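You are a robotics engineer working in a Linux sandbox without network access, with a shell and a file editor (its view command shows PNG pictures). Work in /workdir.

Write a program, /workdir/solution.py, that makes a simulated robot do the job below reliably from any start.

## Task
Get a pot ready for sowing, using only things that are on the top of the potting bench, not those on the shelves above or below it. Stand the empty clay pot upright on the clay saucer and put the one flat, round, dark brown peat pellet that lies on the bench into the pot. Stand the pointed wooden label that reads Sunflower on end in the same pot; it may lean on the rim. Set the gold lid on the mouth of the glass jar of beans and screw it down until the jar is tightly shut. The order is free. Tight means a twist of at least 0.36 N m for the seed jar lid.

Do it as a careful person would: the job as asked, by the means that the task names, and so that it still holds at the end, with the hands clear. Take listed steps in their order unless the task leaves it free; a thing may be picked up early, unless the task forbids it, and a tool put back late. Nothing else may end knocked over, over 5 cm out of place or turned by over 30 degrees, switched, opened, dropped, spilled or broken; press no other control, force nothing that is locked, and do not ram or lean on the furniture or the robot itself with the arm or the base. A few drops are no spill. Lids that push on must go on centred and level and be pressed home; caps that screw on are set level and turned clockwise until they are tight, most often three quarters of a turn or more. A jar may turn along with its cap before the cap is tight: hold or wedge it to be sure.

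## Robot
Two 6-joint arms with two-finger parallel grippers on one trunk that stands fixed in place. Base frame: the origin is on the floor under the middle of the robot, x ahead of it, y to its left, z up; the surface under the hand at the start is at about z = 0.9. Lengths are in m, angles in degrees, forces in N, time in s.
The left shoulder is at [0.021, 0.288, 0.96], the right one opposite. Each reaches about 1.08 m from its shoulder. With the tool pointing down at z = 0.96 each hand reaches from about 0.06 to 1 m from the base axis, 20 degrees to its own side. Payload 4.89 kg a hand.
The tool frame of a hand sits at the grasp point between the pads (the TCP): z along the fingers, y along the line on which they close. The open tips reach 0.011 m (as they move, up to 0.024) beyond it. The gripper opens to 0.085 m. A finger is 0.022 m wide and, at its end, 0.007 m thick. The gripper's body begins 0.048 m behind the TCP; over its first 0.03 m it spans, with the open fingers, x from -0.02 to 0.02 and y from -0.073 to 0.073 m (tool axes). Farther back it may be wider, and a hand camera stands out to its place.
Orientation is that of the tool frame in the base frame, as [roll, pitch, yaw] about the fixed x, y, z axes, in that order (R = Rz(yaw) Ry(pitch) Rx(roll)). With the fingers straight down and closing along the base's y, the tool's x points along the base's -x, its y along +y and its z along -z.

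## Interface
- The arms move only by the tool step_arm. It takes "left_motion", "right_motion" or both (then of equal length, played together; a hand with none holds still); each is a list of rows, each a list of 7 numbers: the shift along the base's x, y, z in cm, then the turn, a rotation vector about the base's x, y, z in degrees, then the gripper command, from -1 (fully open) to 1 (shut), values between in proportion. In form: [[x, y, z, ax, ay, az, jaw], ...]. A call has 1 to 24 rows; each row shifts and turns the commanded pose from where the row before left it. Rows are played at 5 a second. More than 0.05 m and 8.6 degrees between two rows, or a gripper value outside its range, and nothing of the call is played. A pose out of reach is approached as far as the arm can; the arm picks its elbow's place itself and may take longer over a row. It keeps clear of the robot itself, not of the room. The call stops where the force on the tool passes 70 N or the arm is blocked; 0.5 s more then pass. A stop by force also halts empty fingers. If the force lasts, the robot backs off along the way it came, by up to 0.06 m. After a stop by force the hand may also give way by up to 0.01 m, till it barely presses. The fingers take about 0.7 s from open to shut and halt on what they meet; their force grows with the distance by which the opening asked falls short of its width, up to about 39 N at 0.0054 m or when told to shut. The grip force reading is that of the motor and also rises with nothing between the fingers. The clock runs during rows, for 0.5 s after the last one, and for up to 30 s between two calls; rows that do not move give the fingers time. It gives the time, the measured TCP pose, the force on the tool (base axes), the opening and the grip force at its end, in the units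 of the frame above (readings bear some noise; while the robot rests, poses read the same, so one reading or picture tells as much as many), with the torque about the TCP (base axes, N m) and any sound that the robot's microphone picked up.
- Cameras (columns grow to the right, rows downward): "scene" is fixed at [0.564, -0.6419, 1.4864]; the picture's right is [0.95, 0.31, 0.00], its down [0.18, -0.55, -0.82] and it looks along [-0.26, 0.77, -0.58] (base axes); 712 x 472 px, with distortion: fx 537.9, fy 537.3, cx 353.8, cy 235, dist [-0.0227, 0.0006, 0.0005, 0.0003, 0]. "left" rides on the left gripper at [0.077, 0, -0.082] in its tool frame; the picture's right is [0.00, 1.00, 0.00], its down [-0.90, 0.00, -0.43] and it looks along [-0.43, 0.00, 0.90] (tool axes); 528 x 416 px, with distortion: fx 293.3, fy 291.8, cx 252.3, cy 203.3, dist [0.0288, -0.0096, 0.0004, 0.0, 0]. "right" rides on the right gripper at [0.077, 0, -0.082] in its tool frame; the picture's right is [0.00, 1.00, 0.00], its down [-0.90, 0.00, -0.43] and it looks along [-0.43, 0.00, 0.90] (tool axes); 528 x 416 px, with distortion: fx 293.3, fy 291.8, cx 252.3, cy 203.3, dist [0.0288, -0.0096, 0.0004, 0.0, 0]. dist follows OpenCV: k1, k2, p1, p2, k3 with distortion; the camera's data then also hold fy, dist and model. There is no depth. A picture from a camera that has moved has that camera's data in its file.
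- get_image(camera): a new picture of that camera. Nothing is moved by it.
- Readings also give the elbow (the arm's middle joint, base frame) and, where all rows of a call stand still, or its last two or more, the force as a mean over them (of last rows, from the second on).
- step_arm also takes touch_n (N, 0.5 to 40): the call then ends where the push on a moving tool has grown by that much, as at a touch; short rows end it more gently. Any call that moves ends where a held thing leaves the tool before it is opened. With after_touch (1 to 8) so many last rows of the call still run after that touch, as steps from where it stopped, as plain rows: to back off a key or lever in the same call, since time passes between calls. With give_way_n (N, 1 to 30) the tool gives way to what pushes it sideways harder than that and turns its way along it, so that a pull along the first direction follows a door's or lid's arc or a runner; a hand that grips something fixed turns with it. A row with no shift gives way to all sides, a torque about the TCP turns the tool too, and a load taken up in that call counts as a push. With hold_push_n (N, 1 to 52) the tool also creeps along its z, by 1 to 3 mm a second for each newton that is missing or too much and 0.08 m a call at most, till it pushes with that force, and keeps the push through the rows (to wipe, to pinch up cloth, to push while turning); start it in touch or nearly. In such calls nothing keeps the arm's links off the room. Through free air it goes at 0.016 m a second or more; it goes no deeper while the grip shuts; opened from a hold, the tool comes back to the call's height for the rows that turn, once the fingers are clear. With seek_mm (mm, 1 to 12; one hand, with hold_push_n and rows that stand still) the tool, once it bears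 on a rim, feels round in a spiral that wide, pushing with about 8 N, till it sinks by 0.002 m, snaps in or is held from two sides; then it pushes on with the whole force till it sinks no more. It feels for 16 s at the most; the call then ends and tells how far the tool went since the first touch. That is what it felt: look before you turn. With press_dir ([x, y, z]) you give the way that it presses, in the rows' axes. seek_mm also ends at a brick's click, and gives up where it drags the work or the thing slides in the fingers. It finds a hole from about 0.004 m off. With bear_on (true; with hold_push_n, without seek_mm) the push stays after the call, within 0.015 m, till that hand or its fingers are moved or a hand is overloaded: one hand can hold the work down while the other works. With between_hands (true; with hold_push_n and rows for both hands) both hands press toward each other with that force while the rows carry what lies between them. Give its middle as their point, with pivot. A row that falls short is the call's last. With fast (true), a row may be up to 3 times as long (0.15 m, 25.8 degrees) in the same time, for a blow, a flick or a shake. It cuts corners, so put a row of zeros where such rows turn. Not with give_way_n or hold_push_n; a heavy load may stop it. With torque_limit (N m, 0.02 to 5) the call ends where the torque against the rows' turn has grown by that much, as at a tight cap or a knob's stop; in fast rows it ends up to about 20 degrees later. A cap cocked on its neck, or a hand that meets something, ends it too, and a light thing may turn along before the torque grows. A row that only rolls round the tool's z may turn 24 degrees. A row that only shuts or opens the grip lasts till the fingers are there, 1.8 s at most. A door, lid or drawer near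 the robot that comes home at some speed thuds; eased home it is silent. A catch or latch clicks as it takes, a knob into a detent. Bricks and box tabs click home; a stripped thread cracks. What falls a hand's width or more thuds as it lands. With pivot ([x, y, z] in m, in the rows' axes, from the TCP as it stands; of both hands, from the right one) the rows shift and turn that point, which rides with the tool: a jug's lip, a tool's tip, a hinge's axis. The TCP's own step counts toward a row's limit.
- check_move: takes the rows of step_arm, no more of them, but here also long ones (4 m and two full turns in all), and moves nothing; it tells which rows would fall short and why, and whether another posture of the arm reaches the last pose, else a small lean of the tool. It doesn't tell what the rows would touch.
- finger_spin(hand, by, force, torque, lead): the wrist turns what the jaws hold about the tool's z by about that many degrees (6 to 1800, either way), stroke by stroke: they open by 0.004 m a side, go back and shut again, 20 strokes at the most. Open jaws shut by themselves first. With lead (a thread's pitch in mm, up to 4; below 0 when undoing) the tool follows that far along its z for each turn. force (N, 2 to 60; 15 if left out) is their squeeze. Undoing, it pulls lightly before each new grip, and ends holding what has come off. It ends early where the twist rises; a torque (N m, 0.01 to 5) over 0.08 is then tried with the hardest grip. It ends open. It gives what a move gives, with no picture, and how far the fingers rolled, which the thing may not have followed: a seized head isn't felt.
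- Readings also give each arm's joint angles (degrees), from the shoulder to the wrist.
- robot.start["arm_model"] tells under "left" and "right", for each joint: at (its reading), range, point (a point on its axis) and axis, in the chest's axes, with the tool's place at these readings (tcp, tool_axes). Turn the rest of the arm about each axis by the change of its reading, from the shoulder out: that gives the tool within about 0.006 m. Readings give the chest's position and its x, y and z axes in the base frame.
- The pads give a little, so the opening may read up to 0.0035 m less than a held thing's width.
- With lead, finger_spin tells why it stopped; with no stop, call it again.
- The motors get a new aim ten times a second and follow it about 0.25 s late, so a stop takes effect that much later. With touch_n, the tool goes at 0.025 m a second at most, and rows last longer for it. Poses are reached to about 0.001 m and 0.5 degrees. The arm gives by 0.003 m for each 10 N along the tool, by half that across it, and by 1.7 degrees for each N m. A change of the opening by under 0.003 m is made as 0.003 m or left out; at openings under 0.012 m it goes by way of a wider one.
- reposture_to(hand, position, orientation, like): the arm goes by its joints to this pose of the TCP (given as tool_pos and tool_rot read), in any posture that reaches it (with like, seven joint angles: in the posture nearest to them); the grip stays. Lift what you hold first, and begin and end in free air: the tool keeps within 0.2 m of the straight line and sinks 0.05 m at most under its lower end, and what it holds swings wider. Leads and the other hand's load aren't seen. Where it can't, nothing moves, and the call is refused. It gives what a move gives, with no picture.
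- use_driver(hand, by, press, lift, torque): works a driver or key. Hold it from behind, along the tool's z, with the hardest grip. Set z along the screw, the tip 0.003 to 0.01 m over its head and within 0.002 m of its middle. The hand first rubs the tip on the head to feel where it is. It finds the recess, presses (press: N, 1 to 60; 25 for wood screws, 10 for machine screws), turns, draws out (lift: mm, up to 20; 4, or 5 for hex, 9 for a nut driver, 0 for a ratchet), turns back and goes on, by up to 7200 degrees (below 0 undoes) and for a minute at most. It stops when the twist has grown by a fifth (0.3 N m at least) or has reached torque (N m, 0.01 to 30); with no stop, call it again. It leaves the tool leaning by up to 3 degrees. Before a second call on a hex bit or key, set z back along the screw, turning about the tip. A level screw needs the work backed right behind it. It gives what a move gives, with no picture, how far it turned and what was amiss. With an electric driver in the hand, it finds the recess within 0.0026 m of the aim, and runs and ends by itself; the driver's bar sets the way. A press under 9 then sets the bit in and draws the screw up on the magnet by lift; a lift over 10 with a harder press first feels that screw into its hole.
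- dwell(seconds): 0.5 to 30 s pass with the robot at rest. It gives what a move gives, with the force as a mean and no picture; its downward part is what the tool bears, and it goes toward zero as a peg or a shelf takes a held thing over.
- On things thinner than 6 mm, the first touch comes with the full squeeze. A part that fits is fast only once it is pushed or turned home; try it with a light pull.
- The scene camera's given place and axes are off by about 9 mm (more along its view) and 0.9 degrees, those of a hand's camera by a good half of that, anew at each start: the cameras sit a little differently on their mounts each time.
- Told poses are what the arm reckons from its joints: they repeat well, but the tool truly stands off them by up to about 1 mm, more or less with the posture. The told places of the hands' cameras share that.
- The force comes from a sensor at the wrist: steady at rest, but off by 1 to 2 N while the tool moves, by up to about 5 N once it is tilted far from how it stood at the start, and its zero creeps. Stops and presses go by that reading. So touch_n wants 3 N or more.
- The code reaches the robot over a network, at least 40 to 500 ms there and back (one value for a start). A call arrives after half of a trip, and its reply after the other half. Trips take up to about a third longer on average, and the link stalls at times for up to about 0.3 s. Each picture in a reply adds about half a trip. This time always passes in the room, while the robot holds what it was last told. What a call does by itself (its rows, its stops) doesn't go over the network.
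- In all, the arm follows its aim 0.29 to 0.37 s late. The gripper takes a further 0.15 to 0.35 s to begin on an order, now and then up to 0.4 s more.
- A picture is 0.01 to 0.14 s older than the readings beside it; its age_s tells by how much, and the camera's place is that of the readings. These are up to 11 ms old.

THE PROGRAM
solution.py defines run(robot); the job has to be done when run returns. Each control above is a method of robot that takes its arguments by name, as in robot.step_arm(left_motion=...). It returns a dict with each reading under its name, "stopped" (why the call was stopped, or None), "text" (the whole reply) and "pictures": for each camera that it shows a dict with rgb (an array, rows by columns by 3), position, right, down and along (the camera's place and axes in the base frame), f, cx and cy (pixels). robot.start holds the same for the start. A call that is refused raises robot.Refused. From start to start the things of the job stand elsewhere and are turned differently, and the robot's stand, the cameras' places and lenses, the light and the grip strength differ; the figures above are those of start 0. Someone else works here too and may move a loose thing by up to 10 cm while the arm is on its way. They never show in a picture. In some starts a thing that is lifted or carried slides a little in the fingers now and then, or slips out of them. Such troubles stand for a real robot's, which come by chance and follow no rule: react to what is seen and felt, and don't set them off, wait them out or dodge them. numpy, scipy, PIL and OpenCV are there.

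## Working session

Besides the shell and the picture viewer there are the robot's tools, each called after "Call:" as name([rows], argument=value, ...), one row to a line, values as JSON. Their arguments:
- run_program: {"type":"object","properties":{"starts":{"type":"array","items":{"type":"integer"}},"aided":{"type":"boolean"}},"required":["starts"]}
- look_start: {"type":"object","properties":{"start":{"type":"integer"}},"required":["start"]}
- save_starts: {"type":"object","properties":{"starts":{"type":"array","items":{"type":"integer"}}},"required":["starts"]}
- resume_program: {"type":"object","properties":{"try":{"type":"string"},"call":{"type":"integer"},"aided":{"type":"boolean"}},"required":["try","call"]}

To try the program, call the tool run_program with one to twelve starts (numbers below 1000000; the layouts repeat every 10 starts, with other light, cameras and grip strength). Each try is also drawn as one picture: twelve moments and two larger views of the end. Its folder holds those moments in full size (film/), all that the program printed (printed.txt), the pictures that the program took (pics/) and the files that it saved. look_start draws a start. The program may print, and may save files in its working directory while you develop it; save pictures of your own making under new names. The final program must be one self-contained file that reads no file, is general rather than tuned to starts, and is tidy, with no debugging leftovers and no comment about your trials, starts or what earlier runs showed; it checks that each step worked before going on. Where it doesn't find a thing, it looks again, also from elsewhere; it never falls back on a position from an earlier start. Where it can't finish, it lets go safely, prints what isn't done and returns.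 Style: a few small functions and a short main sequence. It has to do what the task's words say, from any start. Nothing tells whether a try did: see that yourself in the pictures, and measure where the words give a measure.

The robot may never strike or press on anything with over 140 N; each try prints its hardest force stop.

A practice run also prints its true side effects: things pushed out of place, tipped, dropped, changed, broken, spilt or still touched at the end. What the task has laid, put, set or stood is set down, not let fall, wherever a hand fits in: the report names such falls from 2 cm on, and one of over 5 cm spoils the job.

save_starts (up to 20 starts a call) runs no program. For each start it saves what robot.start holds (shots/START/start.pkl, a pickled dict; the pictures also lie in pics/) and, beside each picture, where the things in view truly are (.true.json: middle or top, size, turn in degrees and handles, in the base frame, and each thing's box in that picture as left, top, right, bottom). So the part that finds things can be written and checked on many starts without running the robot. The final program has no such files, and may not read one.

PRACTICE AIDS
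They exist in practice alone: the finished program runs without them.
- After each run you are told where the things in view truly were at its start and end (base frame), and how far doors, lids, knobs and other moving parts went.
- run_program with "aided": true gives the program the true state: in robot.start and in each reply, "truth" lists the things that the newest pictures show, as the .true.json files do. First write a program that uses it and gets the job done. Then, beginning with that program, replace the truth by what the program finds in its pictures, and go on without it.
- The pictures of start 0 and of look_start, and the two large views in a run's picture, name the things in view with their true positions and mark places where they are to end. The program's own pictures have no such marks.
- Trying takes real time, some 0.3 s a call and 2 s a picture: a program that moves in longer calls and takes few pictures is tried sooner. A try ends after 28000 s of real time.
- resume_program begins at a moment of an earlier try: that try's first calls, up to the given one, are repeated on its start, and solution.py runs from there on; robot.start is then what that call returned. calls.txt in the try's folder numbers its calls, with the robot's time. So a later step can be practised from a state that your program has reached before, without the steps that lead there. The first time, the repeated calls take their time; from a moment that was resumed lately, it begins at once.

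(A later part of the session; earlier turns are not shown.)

View /workdir/view/hand_a.png

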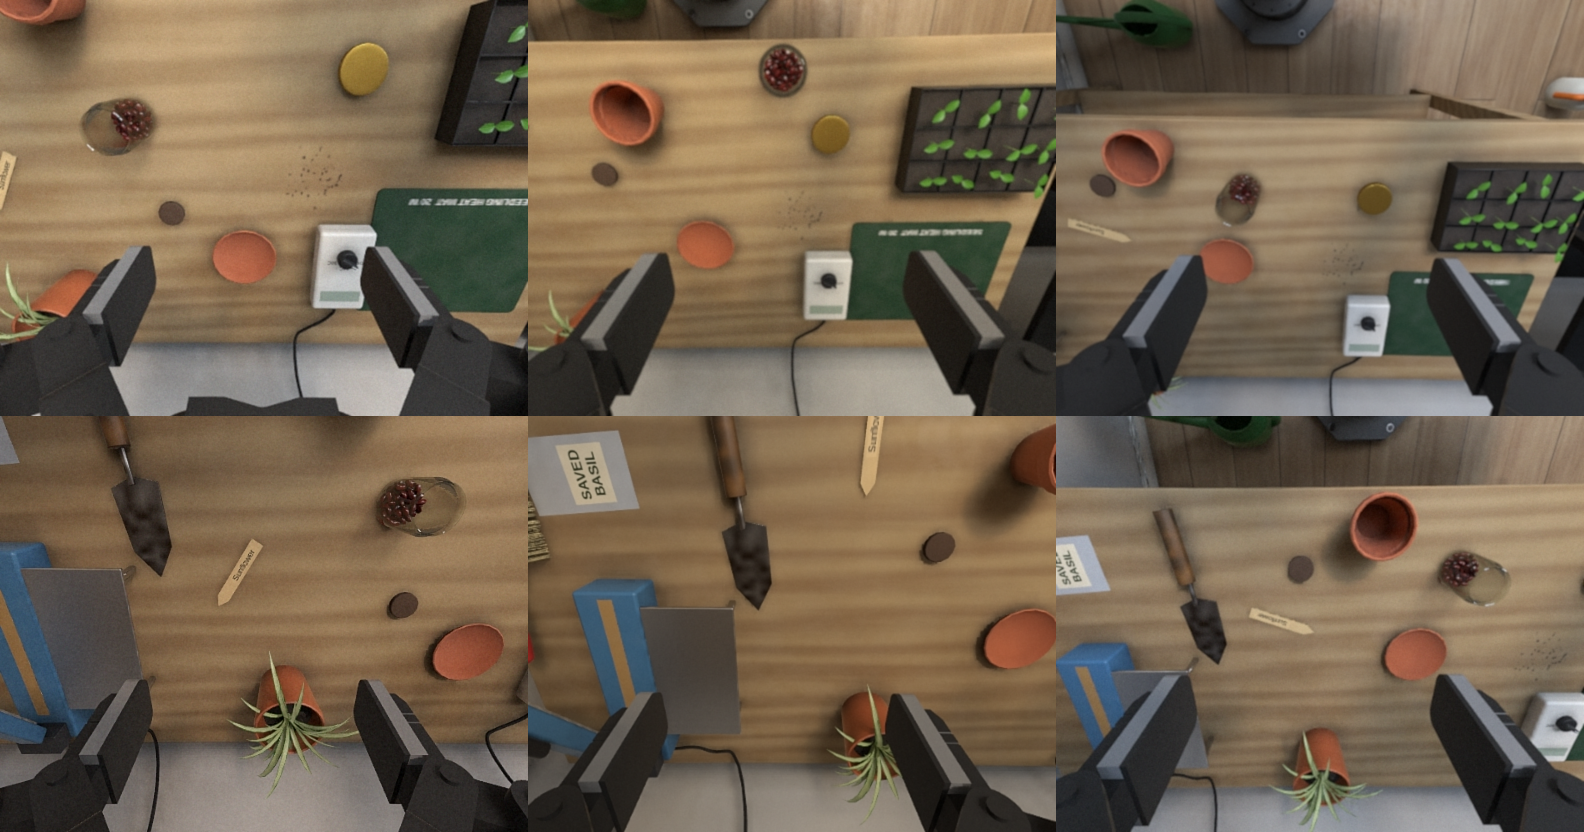

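View /workdir/view/hand_c.png

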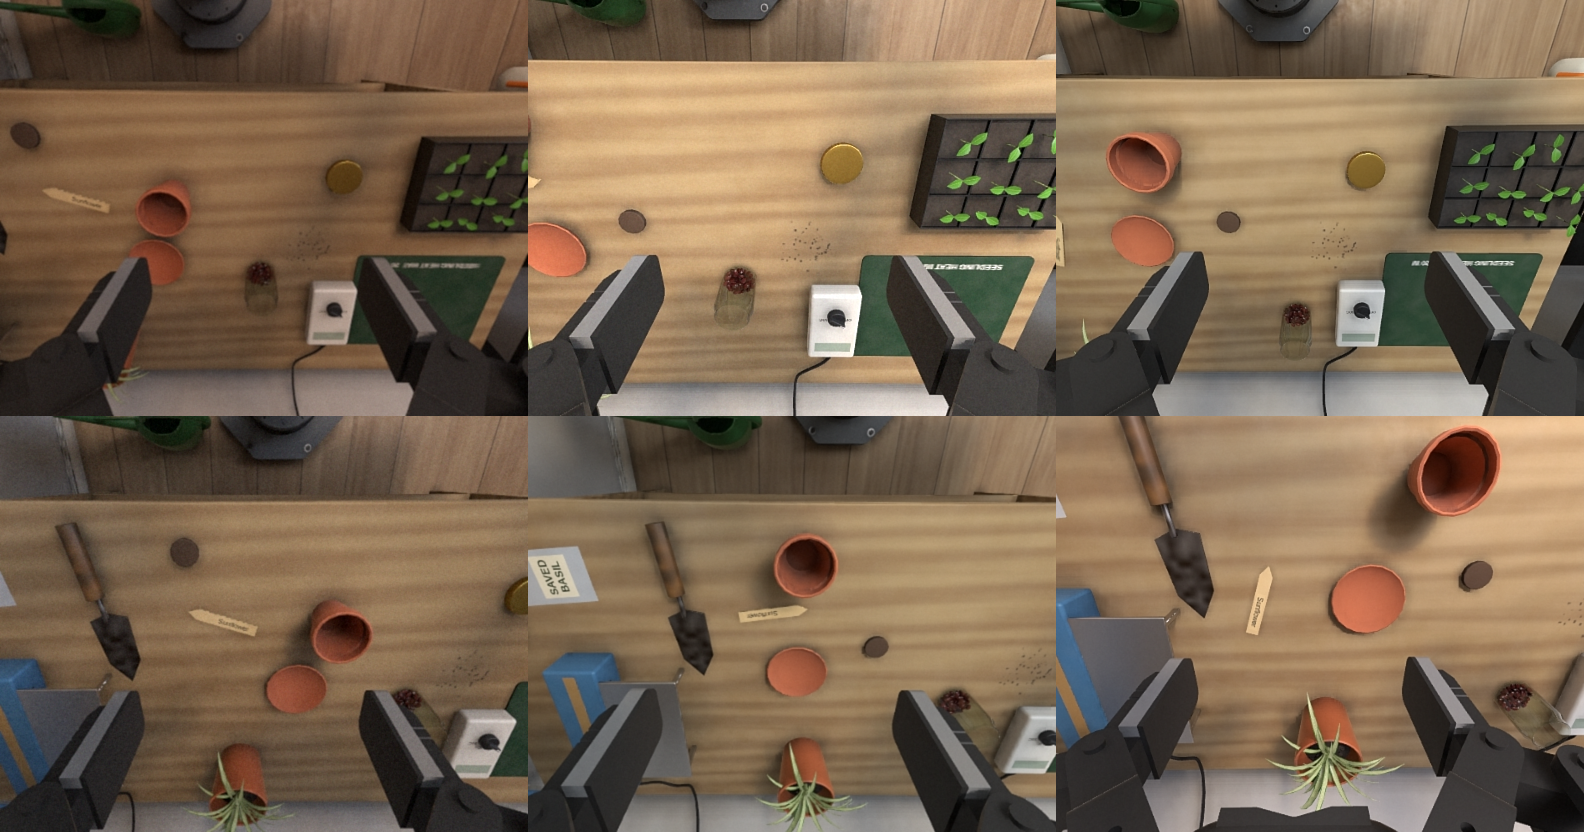

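```bash
cd /workdir; mkdir -p exp; cat > exp/base.py <<'E'
import pickle, time
import numpy as np, cv2
from scipy.spatial.transform import Rotation as Rot

def down(yaw=0.0, tilt=0.0):
    """yaw 0: camera on the robot's side. tilt>0: fingers point away from the camera side."""
    return Rot.from_euler('z', yaw, degrees=True) * Rot.from_euler('y', -tilt, degrees=True) * Rot.from_matrix(np.diag([-1.0, 1.0, -1.0]))

class Hand:
    def __init__(s, robot, side):
        s.robot, s.side, s.jaw = robot, side, -1.0
        s.r = robot.start
        s.log = []
    def g(s, k): return s.r[f'{s.side}_{k}']
    @property
    def pos(s): return np.array(s.g('tool_pos'))
    @property
    def rot(s): return Rot.from_euler('xyz', s.g('tool_rot'), degrees=True)
    def rows(s, rows, **kw):
        for i in range(0, len(rows), 24):
            s.r = s.robot.step_arm(**{f'{s.side}_motion': [[float(v) for v in r] for r in rows[i:i+24]]}, **kw)
            if s.r['stopped']: break
        return s.r
    def move(s, pos=None, rot=None, step=0.04, turn=8.0, **kw):
        d = np.zeros(3) if pos is None else np.array(pos) - s.pos
        w = np.zeros(3) if rot is None else (rot * s.rot.inv()).as_rotvec(degrees=True)
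        n = int(max(1, np.ceil(np.linalg.norm(d) / step), np.ceil(np.linalg.norm(w) / turn)))
        return s.rows([[*(d * 100 / n), *(w / n), s.jaw]] * n, **kw)
    def grip(s, width):
        s.jaw = float(np.clip(1 - 2 * width / 0.085, -1, 1))
        return s.rows([[0] * 6 + [s.jaw]])
    def show(s, tag):
        print(tag, 't', s.r['t'], s.g('tool_pos'), s.g('tool_rot'), 'F', s.g('contact_force'), 'T', s.g('ft_torque'), 'w', s.g('grip_width'), 'ff', s.g('finger_force'), 'stop', s.r['stopped'])

def truth(robot):
    T = {}
    for t in robot.start.get('truth', []):
        if 0.89 < t['centre'][2] < 1.1: T[t['name']] = t
    return T
E
cat > exp/e1.py <<'E'
def run(robot):
    print([k for k in robot.start]); print([m for m in dir(robot) if not m.startswith('_')])
    T = truth(robot); print(T.keys())
    L, R = Hand(robot, 'left'), Hand(robot, 'right')
    t0=time.time()
    r = L.move([0.35, 0.35, 1.2]); print(r['text']); print(r.keys(), r['pictures'].keys(), time.time()-t0)
    shots = []
    def snap(h, tag):
        t0=time.time()
        r = robot.get_image(camera=h.side)
        if not shots: print(r['text'], r.keys())
        shots.append((tag, h.side, h.g('tool_pos'), h.g('tool_rot'), r['pictures'][h.side])); h.show(tag); print(time.time()-t0)
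    for n, z in (('clay pot', 1.03), ('clay saucer', 1.0), ('plant label', 0.97), ('peat pellet', 0.98), ('seed jar', 1.04)):
        c = T[n]['centre']
        R.move([R.pos[0], R.pos[1], 1.06]); R.move([c[0], c[1], 1.06], down(0)); R.move([c[0], c[1], z]); snap(R, n)
        if n in ('clay pot', 'seed jar'):
            R.move([c[0], c[1], 1.08]); R.move([c[0] + 0.04, c[1], 1.05], down(0, -25)); snap(R, n + ' top')
    R.move([0.4, -0.25, 1.1], down(0))
    c = T['seed jar lid']['centre']
    L.move([c[0], c[1], 1.0]); snap(L, 'lid')
    L.move([c[0], c[1], 1.08])
    R.move([0.42, -0.05, 1.08], down(90, 45)); snap(R, 'other')
    pickle.dump(shots, open('shots.pkl', 'wb'))
E
cat exp/base.py exp/e1.py > solution.py
```

```text
(no output)
```

Call:
run_program(starts=[0], aided=true)

```text
start 0: the program ran to its end; ended at 47 s after 33 calls; force stops 0; side effects: none; picture: runs/002_start0/film.png
truly, at the start (base frame, m): clay pot middle [0.355, -0.059, 0.937], turned -105.0 degrees; clay saucer middle [0.583, -0.063, 0.907], turned 156.0 degrees; peat pellet middle [0.458, 0.039, 0.904], turned -153.0 degrees; plant label middle [0.401, -0.202, 0.901], turned -90.0 degrees; seed jar middle [0.547, 0.082, 0.944], turned -62.0 degrees; seed jar lid middle [0.45, 0.25, 0.906], turned -180.0 degrees; heat mat dial middle [0.712, 0.258, 0.94], turned to -60.0 degrees (shut -60.0, open 60.0); seedling tray middle [0.46, 0.47, 0.934], turned -180.0 degrees; garden trowel middle [0.478, -0.38, 0.913], turned -172.0 degrees
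truly, at the end (base frame, m): clay pot middle [0.355, -0.059, 0.937], turned -105.0 degrees; clay saucer middle [0.583, -0.063, 0.907], turned 156.0 degrees; peat pellet middle [0.458, 0.039, 0.904], turned -153.0 degrees; plant label middle [0.401, -0.202, 0.901], turned -90.0 degrees; seed jar middle [0.547, 0.082, 0.944], turned -62.0 degrees; seed jar lid middle [0.45, 0.25, 0.906], turned -180.0 degrees; seedling tray middle [0.46, 0.47, 0.934], turned -180.0 degrees; heat mat dial middle [0.712, 0.258, 0.94], turned to -60.0 degrees (shut -60.0, open 60.0); heat mat middle [0.73, 0.398, 0.916], turned -90.0 degrees; spider plant middle [0.789, -0.173, 0.975], turned -180.0 degrees
truly, parts that move: heat mat dial turns from -60 (shut) to 60 (open) degrees: -60 at the start, -60 to -60 on the way, -60 at the end
365, 1.329]
right_tool_pos: [0.3491, -0.1688, 1.2815]
right_tool_rot: [179.9, 0.0, 180.0]
right_contact_force: [0.3, 0.2, -0.4]
right_ft_torque: [-0.03, 0.05, 0.01]
right_grip_width: 0.0851
right_finger_force: 0.1
right_joint angles: [20.4, -14.1, 0.0, 81.4, 67.4, 89.9, 20.4]
right_elbow: [-0.0389, -0.449, 1.3719]
left joints allow a turn about the tool's z of: [160.0, -180.0]
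chest position: [-0.0002, -0.0001, 0.9601]
chest axes: [[1.0, 0.0001, 0.0], [-0.0001, 1.0, 0.0], [0.0, 0.0, 1.0]]
dict_keys(['stopped', 'text', 't', 'left_tool_pos', 'left_tool_rot', 'left_contact_force', 'left_ft_torque', 'left_grip_width', 'left_finger_force', 'left_joint angles', 'left_elbow', 'right_tool_pos', 'right_tool_rot', 'right_contact_force', 'right_ft_torque', 'right_grip_width', 'right_finger_force', 'right_joint angles', 'right_elbow', "left joints allow a turn about the tool's z of", 'chest position', 'chest axes', 'truth', 'pictures']) dict_keys([]) 2.7563750743865967
taken dict_keys(['stopped', 'text', 'taken', 'truth', 'pictures'])
clay pot t 6.8 [0.3548, -0.0596, 1.03] [179.9, 0.0, 180.0] F [0.4, -0.1, 0.4] T [0.01, 0.05, 0.02] w 0.0851 ff 0.1 stop None
0.7739036083221436
clay pot top t 10.2 [0.3954, -0.0588, 1.0504] [179.8, -24.9, -179.8] F [0.1, -0.6, 0.3] T [0.04, -0.05, 0.02] w 0.0851 ff 0.1 stop None
0.7999382019042969
clay saucer t 14.9 [0.5835, -0.0634, 1.0001] [-179.6, -0.1, 180.0] F [0.3, -0.4, 0.3] T [0.06, 0.04, 0.01] w 0.0851 ff 0.1 stop None
0.7401137351989746
plant label t 20.4 [0.4012, -0.2017, 0.9701] [-180.0, 0.1, 180.0] F [0.3, 0.2, -0.2] T [-0.02, 0.03, 0.01] w 0.0851 ff 0.1 stop None
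0.7187097072601318
peat pellet t 26.3 [0.458, 0.0384, 0.9804] [179.9, -0.3, 180.0] F [0.1, -0.4, 0.0] T [0.06, 0.01, 0.01] w 0.0851 ff 0.0 stop None
0.7564578056335449
seed jar t 30.6 [0.5473, 0.0824, 1.0398] [179.9, 0.1, -180.0] F [0.3, -0.1, 0.1] T [0.03, 0.03, 0.01] w 0.0851 ff 0.0 stop None
1.0050585269927979
seed jar top t 35.0 [0.5737, 0.0821, 1.0465] [-179.8, -23.2, -179.9] F [0.2, -1.0, 0.2] T [0.12, -0.04, 0.0] w 0.0851 ff 0.1 stop stopped in row 4 (right hand): the arm was blocked (forearm on something outside); the commanded pose is now the measured one
0.8041958808898926
lid t 40.7 [0.451, 0.2494, 0.9994] [179.9, -0.1, 180.0] F [-0.1, -0.3, 0.1] T [0.02, 0.0, 0.0] w 0.0851 ff 0.2 stop None
0.7843010425567627
other t 46.1 [0.4204, -0.05, 1.0798] [-180.0, 44.9, -90.2] F [-0.8, -0.6, 0.6] T [0.03, -0.15, -0.08] w 0.0851 ff 0.0 stop None
1.2603514194488525
```

```bash
cd /workdir; ls runs/002_start0 runs/002_start0/*/; head -30 runs/002_start0/printed.txt | cut -c1-400; cat runs/002_start0/calls.txt | cut -c1-200 | head -12; cat > sheet.py <<'E'
import pickle,cv2,numpy as np,sys
def sheet(ims,out,cols=3,scale=1.0):
    ims=[cv2.resize(i,None,fx=scale,fy=scale,interpolation=cv2.INTER_CUBIC) if scale!=1 else i for i in ims]
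    h=max(i.shape[0] for i in ims); w=max(i.shape[1] for i in ims)
    rows=(len(ims)+cols-1)//cols
    m=np.zeros((rows*h,cols*w,3),np.uint8)
    for k,i in enumerate(ims): m[k//cols*h:k//cols*h+i.shape[0],k%cols*w:k%cols*w+i.shape[1]]=i
    cv2.imwrite(out,m[:,:,::-1])
if __name__=='__main__':
    out=sys.argv[1]; cols=int(sys.argv[2]); sc=float(sys.argv[3])
    sheet([cv2.imread(f)[:,:,::-1] for f in sys.argv[4:]],out,cols,sc)
E
python3 sheet.py view/a.png 3 1 runs/002_start0/pics/*.png
```

```text
runs/002_start0:
calls.txt
film
film.png
pics
printed.txt
shots.pkl
solution.py

runs/002_start0/film/:
00_0s.png
01_6s.png
02_6s.png
03_12s.png
04_19s.png
05_25s.png
06_25s.png
07_31s.png
08_38s.png
09_46s.png
10_46s.png
11_47s.png

runs/002_start0/pics/:
000_left.json
000_left.png
000_right.json
000_right.png
000_scene.json
000_scene.png
006_right.json
006_right.png
009_right.json
009_right.png
014_right.json
014_right.png
019_right.json
019_right.png
024_right.json
024_right.png
029_right.json
029_right.png
032_right.json
032_right.png
036_left.json
036_left.png
040_right.json
040_right.png
['stopped', 'text', 't', 'left_tool_pos', 'left_tool_rot', 'left_contact_force', 'left_ft_torque', 'left_grip_width', 'left_finger_force', 'left_joint angles', 'left_elbow', 'right_tool_pos', 'right_tool_rot', 'right_contact_force', 'right_ft_torque', 'right_grip_width', 'right_finger_force', 'right_joint angles', 'right_elbow', 'chest position', 'chest axes', 'truth', 'pictures', 'arm_model']
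['Refused', 'start']
dict_keys(['clay pot', 'clay saucer', 'peat pellet', 'plant label', 'seed jar', 'seed jar lid', 'heat mat dial', 'seedling tray', 'garden trowel'])
t: 2.0
left_tool_pos: [0.3494, 0.3499, 1.1996]
left_tool_rot: [-179.8, 0.1, -180.0]
left_contact_force: [0.2, -0.4, -0.5]
left_ft_torque: [0.05, 0.01, -0.01]
left_grip_width: 0.0851
left_finger_force: 0.1
left_joint angles: [-13.3, -29.6, 0.0, 103.0, 73.4, 89.8, -13.3]
left_elbow: [-0.143, 0.365, 1.329]
right_tool_pos: [0.3491, -0.1688, 1.2815]
right_tool_rot: [179.9, 0.0, 180.0]
right_contact_force: [0.3, 0.2, -0.4]
right_ft_torque: [-0.03, 0.05, 0.01]
right_grip_width: 0.0851
right_finger_force: 0.1
right_joint angles: [20.4, -14.1, 0.0, 81.4, 67.4, 89.9, 20.4]
right_elbow: [-0.0389, -0.449, 1.3719]
left joints allow a turn about the tool's z of: [160.0, -180.0]
chest position: [-0.0002, -0.0001, 0.9601]
chest axes: [[1.0, 0.0001, 0.0], [-0.0001, 1.0, 0.0], [0.0, 0.0, 1.0]]
dict_keys(['stopped', 'text', 't', 'left_tool_pos', 'left_tool_rot', 'left_contact_force', 'left_ft_torque', 'left_grip_width', 'left_finger_force', 'left_joint angles', 'left_elbow', 'right_tool_pos', 'right_tool_rot', 'right_contact_force', 'right_ft_torque', 'right_grip_width', 'right_finger_force', 'right_joint angles', 'right_elbow', "left joints allow a turn about the tool's z of", 'chest po
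taken dict_keys(['stopped', 'text', 'taken', 'truth', 'pictures'])
clay pot t 6.8 [0.3548, -0.0596, 1.03] [179.9, 0.0, 180.0] F [0.4, -0.1, 0.4] T [0.01, 0.05, 0.02] w 0.0851 ff 0.1 stop None
0.7739036083221436
clay pot top t 10.2 [0.3954, -0.0588, 1.0504] [179.8, -24.9, -179.8] F [0.1, -0.6, 0.3] T [0.04, -0.05, 0.02] w 0.0851 ff 0.1 stop None
0.7999382019042969
clay saucer t 14.9 [0.5835, -0.0634, 1.0001] [-179.6, -0.1, 180.0] F [0.3, -0.4, 0.3] T [0.06, 0.04, 0.01] w 0.0851 ff 0.1 stop None
1 2.0 s step_arm
2 4.1 s step_arm
3 5.6 s step_arm
4 6.8 s step_arm
5 7.0 s get_image
6 8.5 s step_arm
7 10.2 s step_arm
8 10.5 s get_image
9 11.7 s step_arm
10 13.6 s step_arm
11 14.9 s step_arm
12 15.2 s get_image
```

View /workdir/runs/002_start0/film.png

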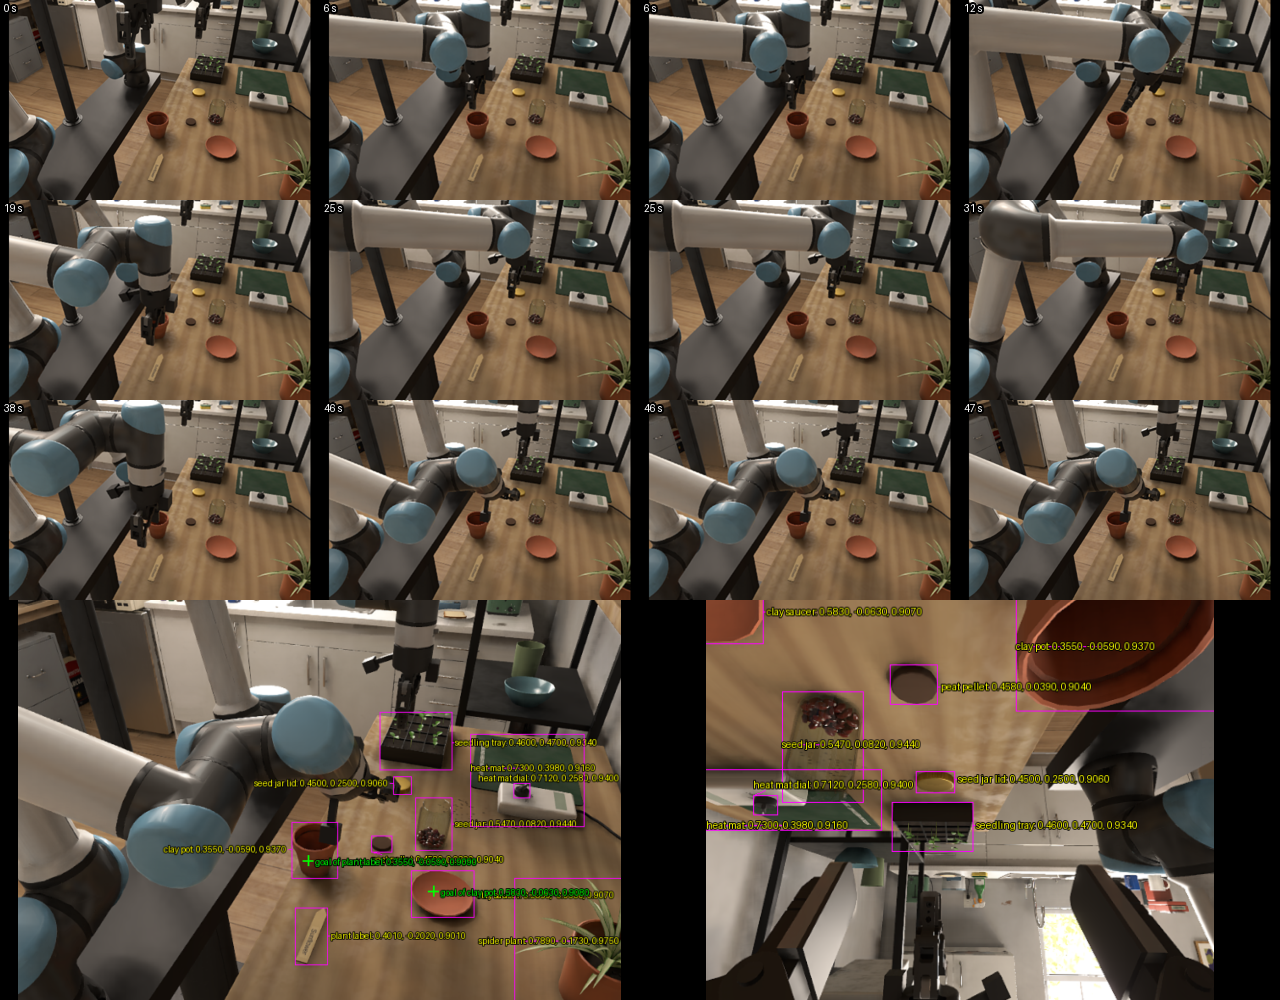

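```bash
cd /workdir; python3 sheet.py view/a.png 3 1 runs/002_start0/pics/0{06,09,14,19,24,29,32,36,40}_*.png
```

```text
(no output)
```

View /workdir/view/a.png

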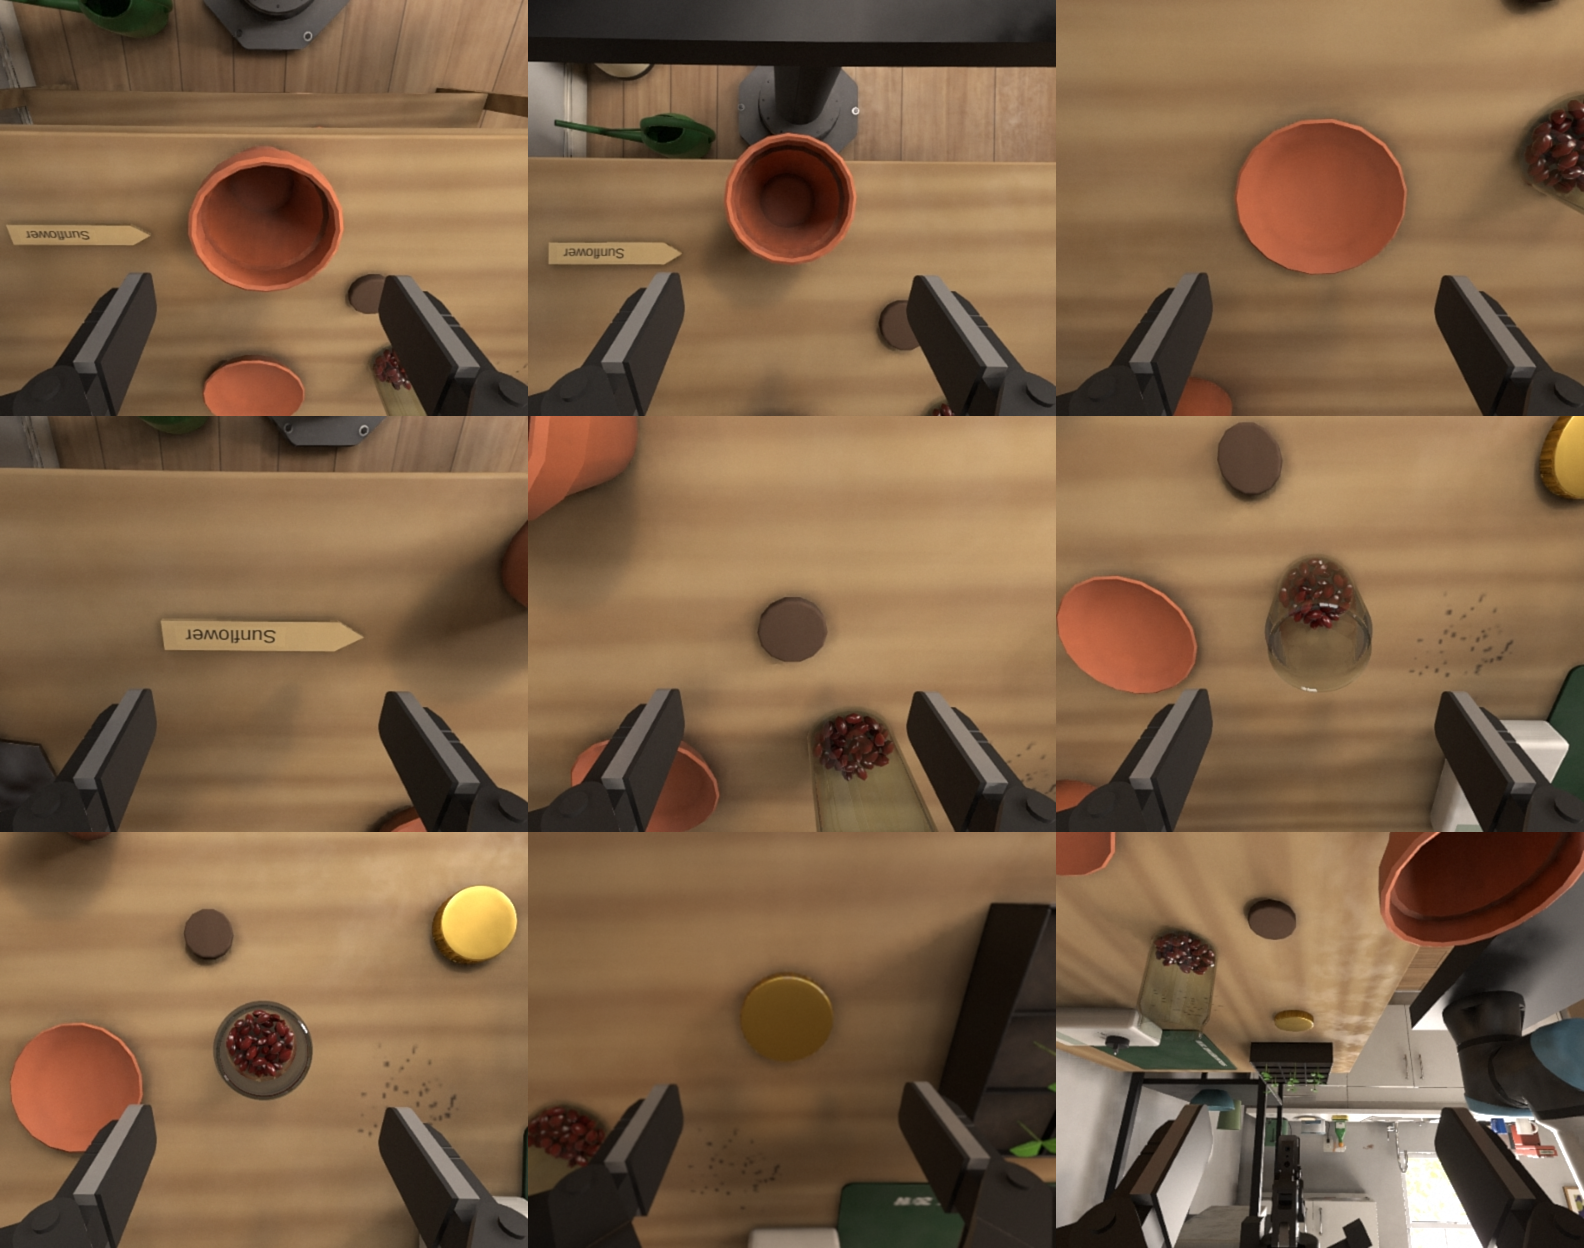

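```bash
cd /workdir; cat >> exp/base.py <<'E'

def tr(r, *names):
    for t in r.get('truth', []):
        if any(t['name'] == n for n in names) and t['centre'][2] < 1.3:
            print('    ', {k: v for k, v in t.items() if k not in ('box', 'size')})
def extra(r):
    print('    |', ' / '.join(l for l in r['text'].split('\n') if not l.startswith(('left_', 'right_', 'chest', 't:'))))
E
cat > exp/e2.py <<'E'
def run(robot):
    T = truth(robot)
    L, R = Hand(robot, 'left'), Hand(robot, 'right')
    R.move([0.35, -0.35, 1.15], down(0))
    L.move([0.37, 0.17, 1.0], down(0))
    for w in (0.085, 0.07, 0.058, 0.04, 0.018, 0.0):
        L.grip(w); L.move([0.37, 0.17, 0.93]); L.show('above')
        L.move([0.37, 0.17, 0.9], step=0.002, touch_n=4); L.show(f'touch {w}'); extra(L.r)
        L.move([0.37, 0.17, 0.935])
    L.grip(0.075); L.move([0.37, 0.17, 0.97])
    c = T['seed jar lid']['centre']; j = T['seed jar']['centre']
    L.move([c[0], c[1], 0.97], down(80)); L.move([c[0], c[1], 0.9225]); L.show('at lid')
    L.grip(0); L.show('gripped')
    L.move([c[0], c[1], 1.03]); L.show('lifted')
    L.move([j[0], j[1], 1.04]); r = robot.get_image(camera='left'); tr(r, 'seed jar', 'seed jar lid')
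    L.move([j[0], j[1], 1.02]); L.show('over')
    L.move([j[0], j[1], 0.99], step=0.002, touch_n=4); L.show('touch'); extra(L.r)
    r = robot.get_image(camera='scene'); tr(r, 'seed jar', 'seed jar lid')
    for k in range(5):
        L.rows([[0, 0, 0, 0, 0, -10, 1]] * 4, hold_push_n=8, torque_limit=0.5); L.show('turn'); extra(L.r); tr(L.r, 'seed jar', 'seed jar lid')
E
cat exp/base.py exp/e2.py > solution.py
```

```text
(no output)
```

Call:
run_program(starts=[0], aided=true)

```text
start 0: the program ran to its end; ended at 67 s after 42 calls; force stops 0; side effects: bean jar lid is still touched; picture: runs/003_start0/film.png
truly, at the start (base frame, m): clay pot middle [0.355, -0.059, 0.937], turned -105.0 degrees; clay saucer middle [0.583, -0.063, 0.907], turned 156.0 degrees; peat pellet middle [0.458, 0.039, 0.904], turned -153.0 degrees; plant label middle [0.401, -0.202, 0.901], turned -90.0 degrees; seed jar middle [0.547, 0.082, 0.944], turned -62.0 degrees; seed jar lid middle [0.45, 0.25, 0.906], turned -180.0 degrees; heat mat dial middle [0.712, 0.258, 0.94], turned to -60.0 degrees (shut -60.0, open 60.0); seedling tray middle [0.46, 0.47, 0.934], turned -180.0 degrees; garden trowel middle [0.478, -0.38, 0.913], turned -172.0 degrees
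truly, at the end (base frame, m): clay pot middle [0.355, -0.059, 0.937], turned -105.0 degrees; clay saucer middle [0.583, -0.063, 0.907], turned 156.0 degrees; peat pellet middle [0.458, 0.039, 0.904], turned -153.0 degrees; plant label middle [0.401, -0.202, 0.901], turned -90.0 degrees; seed jar middle [0.549, 0.081, 0.944], turned -82.0 degrees; seed jar lid middle [0.548, 0.081, 0.986], turned -20.0 degrees; heat mat dial middle [0.712, 0.258, 0.94], turned to -60.0 degrees (shut -60.0, open 60.0); garden trowel middle [0.478, -0.38, 0.913], turned -172.0 degrees; heat mat middle [0.73, 0.398, 0.916], turned -90.0 degrees; seed pouch middle [0.43, -0.58, 0.901], its own corners [[0.467, -0.512, 0.9], [0.382, -0.519, 0.9], [0.393, -0.648, 0.9], [0.478, -0.641, 0.9]], 100% lying open; spider plant middle [0.789, -0.173, 0.975], turned -180.0 degrees; heat mat cord middle [0.906, 0.213, 0.954]; hand brush middle [0.52, -0.67, 0.939], turned -180.0 degrees; seedling tray middle [0.46, 0.47, 0.934], turned -180.0 degrees
truly, parts that move: heat mat dial turns from -60 (shut) to 60 (open) degrees: -60 at the start, -60 to -60 on the way, -60 at the end; bag sealer press arm turns from -32 (shut) to 0 (open) degrees: -32 at the start, -32 to -32 on the way, -32 at the end
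pped in row 8 (left hand): the force on the tool changed by as much as was asked; the commanded pose now lies on the row's line, as far along as the tool got
     {'name': 'seed jar', 'centre': [0.547, 0.082, 0.944], 'yaw': -62.0, 'tilt': 0, 'foot_top_z': [0.9, 0.988]}
     {'name': 'seed jar lid', 'centre': [0.548, 0.083, 0.994], 'yaw': 180.0, 'tilt': 0, 'foot_top_z': [0.988, 1.0]}
turn t 59.7 [0.547, 0.0824, 1.006] [179.9, 0.0, -139.9] F [-0.5, -0.6, -0.4] T [0.02, -0.03, 0.01] w 0.0572 ff 38.3 stop None
    | left joints allow a turn about the tool's z of: [230.0, -110.0]
     {'name': 'seed jar', 'centre': [0.548, 0.082, 0.944], 'yaw': -64.0, 'tilt': 0, 'foot_top_z': [0.9, 0.988]}
     {'name': 'seed jar lid', 'centre': [0.548, 0.083, 0.99], 'yaw': 140.0, 'tilt': 1, 'foot_top_z': [0.984, 0.996]}
turn t 61.4 [0.5487, 0.0832, 1.0031] [179.9, 0.6, 180.0] F [1.8, 2.1, 8.0] T [-0.01, -0.18, 0.06] w 0.0572 ff 38.7 stop None
    | left joints allow a turn about the tool's z of: [190.0, -150.0]
     {'name': 'seed jar', 'centre': [0.55, 0.083, 0.944], 'yaw': -74.0, 'tilt': 0, 'foot_top_z': [0.9, 0.988]}
     {'name': 'seed jar lid', 'centre': [0.55, 0.083, 0.987], 'yaw': 100.0, 'tilt': 0, 'foot_top_z': [0.981, 0.993]}
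turn t 63.1 [0.5486, 0.083, 1.0029] [179.6, 0.5, 140.0] F [1.7, 1.0, 8.8] T [-0.09, -0.16, 0.06] w 0.0572 ff 38.2 stop None
    | left joints allow a turn about the tool's z of: [150.0, -190.0]
     {'name': 'seed jar', 'centre': [0.55, 0.082, 0.944], 'yaw': -76.0, 'tilt': 0, 'foot_top_z': [0.9, 0.989]}
     {'name': 'seed jar lid', 'centre': [0.55, 0.082, 0.987], 'yaw': 60.0, 'tilt': 1, 'foot_top_z': [0.981, 0.993]}
turn t 64.8 [0.5485, 0.0824, 1.0026] [179.6, 0.4, 99.8] F [3.0, -0.7, 6.5] T [-0.22, -0.12, 0.07] w 0.0572 ff 38.8 stop None
    | left joints allow a turn about the tool's z of: [110.0, -230.0]
     {'name': 'seed jar', 'centre': [0.549, 0.081, 0.944], 'yaw': -81.0, 'tilt': 1, 'foot_top_z': [0.9, 0.989]}
     {'name': 'seed jar lid', 'centre': [0.549, 0.081, 0.987], 'yaw': 20.0, 'tilt': 1, 'foot_top_z': [0.98, 0.993]}
turn t 66.5 [0.5487, 0.0822, 1.0023] [179.6, 0.1, 59.9] F [2.5, -1.4, 8.7] T [-0.17, 0.05, 0.07] w 0.0572 ff 38.9 stop None
    | left joints allow a turn about the tool's z of: [70.0, -270.0]
     {'name': 'seed jar', 'centre': [0.549, 0.081, 0.944], 'yaw': -82.0, 'tilt': 1, 'foot_top_z': [0.9, 0.989]}
     {'name': 'seed jar lid', 'centre': [0.548, 0.081, 0.986], 'yaw': -20.0, 'tilt': 1, 'foot_top_z': [0.98, 0.993]}
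```

```bash
cd /workdir; d=$(ls -d runs/* | tail -1); head -32 $d/printed.txt | cut -c1-260
```

```text
above t 6.5 [0.3703, 0.17, 0.93] [-180.0, -0.1, 180.0] F [0.4, 0.1, 0.2] T [-0.02, 0.05, 0.02] w 0.0851 ff 0.0 stop None
touch 0.085 t 9.8 [0.3705, 0.1698, 0.9105] [-180.0, 0.0, 180.0] F [0.4, -0.3, 0.3] T [0.05, 0.05, 0.01] w 0.0851 ff 0.0 stop stopped in row 13 (left hand): the force on the tool changed by as much as was asked; the commanded pose now lies on the row's line, as
    | left joints allow a turn about the tool's z of: [190.0, -150.0] / stopped in row 13 (left hand): the force on the tool changed by as much as was asked; the commanded pose now lies on the row's line, as far along as the tool got
above t 13.5 [0.3699, 0.1698, 0.9299] [-180.0, 0.0, 180.0] F [0.1, -0.1, 0.1] T [0.02, 0.03, 0.01] w 0.0704 ff 0.1 stop None
touch 0.07 t 16.1 [0.37, 0.1698, 0.916] [-180.0, 0.0, 180.0] F [0.6, -0.7, 0.6] T [0.08, 0.09, 0.0] w 0.0704 ff 0.5 stop stopped in row 9 (left hand): the force on the tool changed by as much as was asked; the commanded pose now lies on the row's line, as far 
    | left joints allow a turn about the tool's z of: [190.0, -150.0] / stopped in row 9 (left hand): the force on the tool changed by as much as was asked; the commanded pose now lies on the row's line, as far along as the tool got
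above t 19.9 [0.37, 0.1698, 0.9299] [-180.0, 0.0, 180.0] F [-0.1, -0.2, -0.4] T [0.02, -0.01, 0.02] w 0.0583 ff 0.0 stop None
touch 0.058 t 22.1 [0.3699, 0.1698, 0.919] [-180.0, 0.0, 180.0] F [0.7, 0.2, 0.2] T [-0.02, 0.09, 0.01] w 0.0583 ff 0.1 stop stopped in row 7 (left hand): the force on the tool changed by as much as was asked; the commanded pose now lies on the row's line, as 
    | left joints allow a turn about the tool's z of: [190.0, -150.0] / stopped in row 7 (left hand): the force on the tool changed by as much as was asked; the commanded pose now lies on the row's line, as far along as the tool got
above t 26.1 [0.3699, 0.1697, 0.93] [-180.0, 0.0, 180.0] F [0.2, 0.4, 0.1] T [-0.06, 0.04, 0.0] w 0.0403 ff 0.2 stop None
touch 0.04 t 28.1 [0.3699, 0.1695, 0.9223] [-180.0, 0.0, 180.0] F [0.3, -0.4, 0.9] T [0.05, 0.01, 0.01] w 0.0403 ff 0.1 stop stopped in row 6 (left hand): the force on the tool changed by as much as was asked; the commanded pose now lies on the row's line, as 
    | left joints allow a turn about the tool's z of: [190.0, -150.0] / stopped in row 6 (left hand): the force on the tool changed by as much as was asked; the commanded pose now lies on the row's line, as far along as the tool got
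above t 32.0 [0.3699, 0.1697, 0.9308] [-180.0, 0.0, 180.0] F [-0.1, -0.4, 0.1] T [0.05, -0.01, 0.01] w 0.0184 ff 0.1 stop None
touch 0.018 t 33.9 [0.3698, 0.1698, 0.9241] [-180.0, 0.0, 180.0] F [0.0, -0.4, 0.1] T [0.07, -0.02, 0.01] w 0.0184 ff 0.1 stop stopped in row 5 (left hand): the force on the tool changed by as much as was asked; the commanded pose now lies on the row's line, a
    | left joints allow a turn about the tool's z of: [190.0, -150.0] / stopped in row 5 (left hand): the force on the tool changed by as much as was asked; the commanded pose now lies on the row's line, as far along as the tool got
above t 37.6 [0.3699, 0.1697, 0.9296] [-180.0, 0.0, 180.0] F [0.3, -0.1, 1.2] T [0.02, 0.04, 0.01] w 0.0 ff 28.2 stop None
touch 0.0 t 39.5 [0.3697, 0.1699, 0.9238] [-180.0, 0.0, 180.0] F [-0.3, 0.0, 0.7] T [-0.01, -0.07, 0.01] w 0.0 ff 28.3 stop stopped in row 5 (left hand): the force on the tool changed by as much as was asked; the commanded pose now lies on the row's line, as f
    | left joints allow a turn about the tool's z of: [190.0, -150.0] / stopped in row 5 (left hand): the force on the tool changed by as much as was asked; the commanded pose now lies on the row's line, as far along as the tool got
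at lid t 48.0 [0.4491, 0.2489, 0.922] [-179.9, -0.1, -100.1] F [0.3, -0.1, 0.2] T [0.02, 0.05, 0.01] w 0.0749 ff 0.1 stop None
gripped t 50.3 [0.4492, 0.249, 0.922] [-179.8, -0.1, -100.1] F [0.2, -0.6, 0.3] T [0.1, 0.05, 0.01] w 0.0572 ff 38.5 stop None
lifted t 51.9 [0.451, 0.2506, 1.0309] [-179.9, -0.1, -100.0] F [-0.1, 0.4, -0.3] T [-0.06, -0.02, 0.0] w 0.0572 ff 38.1 stop None
     {'name': 'seed jar', 'centre': [0.547, 0.082, 0.944], 'yaw': -62.0, 'tilt': 0, 'foot_top_z': [0.9, 0.988]}
     {'name': 'seed jar lid', 'centre': [0.546, 0.082, 1.023], 'yaw': 180.0, 'tilt': 0, 'foot_top_z': [1.017, 1.029]}
over t 55.3 [0.5473, 0.0822, 1.0203] [-179.8, -0.1, -100.0] F [-0.2, 0.2, 0.1] T [-0.04, -0.03, 0.01] w 0.0572 ff 39.1 stop None
touch t 57.6 [0.5471, 0.0821, 1.0098] [-179.9, -0.1, -100.1] F [-0.5, 0.1, 0.6] T [0.0, -0.03, 0.0] w 0.0572 ff 39.0 stop stopped in row 8 (left hand): the force on the tool changed by as much as was asked; the commanded pose now lies on the row's line, as far
    | left joints allow a turn about the tool's z of: [270.0, -70.0] / stopped in row 8 (left hand): the force on the tool changed by as much as was asked; the commanded pose now lies on the row's line, as far along as the tool got
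     {'name': 'seed jar', 'centre': [0.547, 0.082, 0.944], 'yaw': -62.0, 'tilt': 0, 'foot_top_z': [0.9, 0.988]}
     {'name': 'seed jar lid', 'centre': [0.548, 0.083, 0.994], 'yaw': 180.0, 'tilt': 0, 'foot_top_z': [0.988, 1.0]}
turn t 59.7 [0.547, 0.0824, 1.006] [179.9, 0.0, -139.9] F [-0.5, -0.6, -0.4] T [0.02, -0.03, 0.01] w 0.0572 ff 38.3 stop None
    | left joints allow a turn about the tool's z of: [230.0, -110.0]
     {'name': 'seed jar', 'centre': [0.548, 0.082, 0.944], 'yaw': -64.0, 'tilt': 0, 'foot_top_z': [0.9, 0.988]}
     {'name': 'seed jar lid', 'centre': [0.548, 0.083, 0.99], 'yaw': 140.0, 'tilt': 1, 'foot_top_z': [0.984, 0.996]}
```

```bash
cd /workdir; sed -i "s/'stop', s.r\['stopped'\])/'stop', (s.r['stopped'] or '')[:90])/" exp/base.py
cat > exp/e3.py <<'E'
def get(r, n):
    return [t for t in r['truth'] if t['name'] == n and t['centre'][2] < 1.3][0]
def run(robot):
    T = truth(robot)
    L, R = Hand(robot, 'left'), Hand(robot, 'right')
    L.move([0.35, 0.40, 1.15], down(0))
    c = T['clay pot']['centre']; s = T['clay saucer']['centre']; p = T['peat pellet']['centre']; l = T['plant label']['centre']
    R.move([c[0], c[1], 1.02], down(0)); R.move([c[0], c[1], 1.02]); robot.get_image(camera='right')
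    for yaw, z in ((0, 0.975), (15, 0.975), (30, 0.975), (45, 0.965), (0, 0.955)):
        R.move([c[0], c[1], 1.0], down(yaw)); R.move([c[0], c[1], z], step=0.005, touch_n=4); R.show('down')
        R.grip(0); R.show(f'outer {yaw}'); tr(R.r, 'clay pot')
        if z > 0.96: R.grip(0.085); R.move([c[0], c[1], 1.0])
    R.move([c[0], c[1], z + 0.03]); R.show('lifted'); tr(robot.get_image(camera='right'), 'clay pot')
    R.move([s[0], s[1], z + 0.03], step=0.02); robot.get_image(camera='right')
    R.move([s[0], s[1], z], step=0.002, touch_n=4); R.show('set'); tr(R.r, 'clay pot', 'clay saucer')
    R.grip(0.085); R.move([s[0], s[1], 1.025]); tr(robot.get_image(camera='right'), 'clay pot', 'clay saucer')
    R.move([p[0], p[1], 1.02], down(0)); R.grip(0.06); R.move([p[0], p[1], 0.924]); R.grip(0.0); R.show('pellet'); 
    R.move([p[0], p[1], 1.02]); R.move([s[0], s[1], 1.02]); R.move([s[0], s[1], 1.02]); tr(robot.get_image(camera='right'), 'clay pot', 'peat pellet')
    for yaw in (0, 15, 30):
        R.move([s[0], s[1], 1.0], down(yaw))
        R.move([s[0], s[1], 0.94], step=0.003, touch_n=3); R.show(f'in pot {yaw}'); tr(R.r, 'clay pot', 'peat pellet')
    R.move(R.pos + [0, 0, 0.004]); R.grip(0.043); R.show('let go'); R.move([s[0], s[1], 1.02]); tr(robot.get_image(camera='right'), 'clay pot', 'peat pellet')
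    # label: tip points to yaw+180
    a = np.radians(T['plant label']['yaw']); u = -np.array([np.cos(a), np.sin(a), 0])
    g = np.array(l) - 0.036 * u
    yaw = np.degrees(np.arctan2(u[1], u[0]))
    R.move([g[0], g[1], 1.02], down(yaw)); R.grip(0.035); R.move([g[0], g[1], 0.935]); R.move([g[0], g[1], 0.915], step=0.002, touch_n=4); R.show('table')
    R.move([g[0], g[1], 0.9248]); R.show('pre'); R.grip(0); R.show('label'); R.move([g[0], g[1], 1.05]); R.show('up'); tr(robot.get_image(camera='right'), 'plant label')
    R.move([0.45, -0.2, 1.1], down(45, -62)); tr(robot.get_image(camera='right'), 'plant label')
    z = R.rot.apply([0, 0, 1]); x = R.rot.apply([1, 0, 0])
    tip = 0.0235 * z - 0.091 * x
    R.move(np.array([s[0], s[1], 0.995]) - tip); R.show('above'); tr(robot.get_image(camera='right'), 'plant label')
    R.move(np.array([s[0] - 0.005, s[1] - 0.005, 0.935]) - tip, step=0.01, touch_n=3); R.show('in')
    R.move(np.array([s[0] - 0.005, s[1] - 0.005, 0.91]) - tip, step=0.002, touch_n=3); R.show('in'); tr(robot.get_image(camera='right'), 'plant label', 'clay pot', 'peat pellet')
    R.grip(0.035); R.move(R.pos - 0.06 * z); tr(robot.get_image(camera='right'), 'plant label', 'clay pot', 'peat pellet')
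    R.move([0.42, -0.15, 1.1], down(90, 65)); L.move([0.42, 0.12, 1.02], down(0)); robot.get_image(camera='right'); L.show('L')
    L.grip(0.058); L.move([0.42, 0.12, 1.02], down(-90)); robot.get_image(camera='right'); L.show('L')
E
sed -i 's/^def down(yaw=0.0, tilt=0.0):/def down(yaw=0.0, tilt=0.0):/' exp/base.py
python3 - <<'E'
import sys; sys.path.insert(0,'exp')
from base import *
for t in (0,30,-62): print(t, down(0,t).as_matrix().round(2).T)
E
```

```text
0 [[-1.  0.  0.]
 [ 0.  1.  0.]
 [ 0.  0. -1.]]
30 [[-0.87  0.   -0.5 ]
 [ 0.    1.    0.  ]
 [ 0.5   0.   -0.87]]
-62 [[-0.47  0.    0.88]
 [ 0.    1.    0.  ]
 [-0.88  0.   -0.47]]
```

```bash
cd /workdir; python3 - <<'E'
s=open('exp/e3.py').read()
s=s.replace("yaw = np.degrees(np.arctan2(u[1], u[0]))","yaw = np.degrees(np.arctan2(-u[1], -u[0]))")
s=s.replace("R.move([0.45, -0.2, 1.1], down(45, -62))","R.move([0.45, -0.2, 1.1], down(20, 0)); R.move([0.5, -0.15, 1.1], down(45, 62))").replace("0.0235 * z - 0.091 * x","0.0235 * z + 0.091 * x")
s=s.replace("R.move([0.42, -0.15, 1.1], down(90, 65))","R.move([0.42, -0.15, 1.15], down(90, 75))")
open('exp/e3.py','w').write(s)
E
cat exp/base.py exp/e3.py > solution.py
```

```text
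(no output)
```

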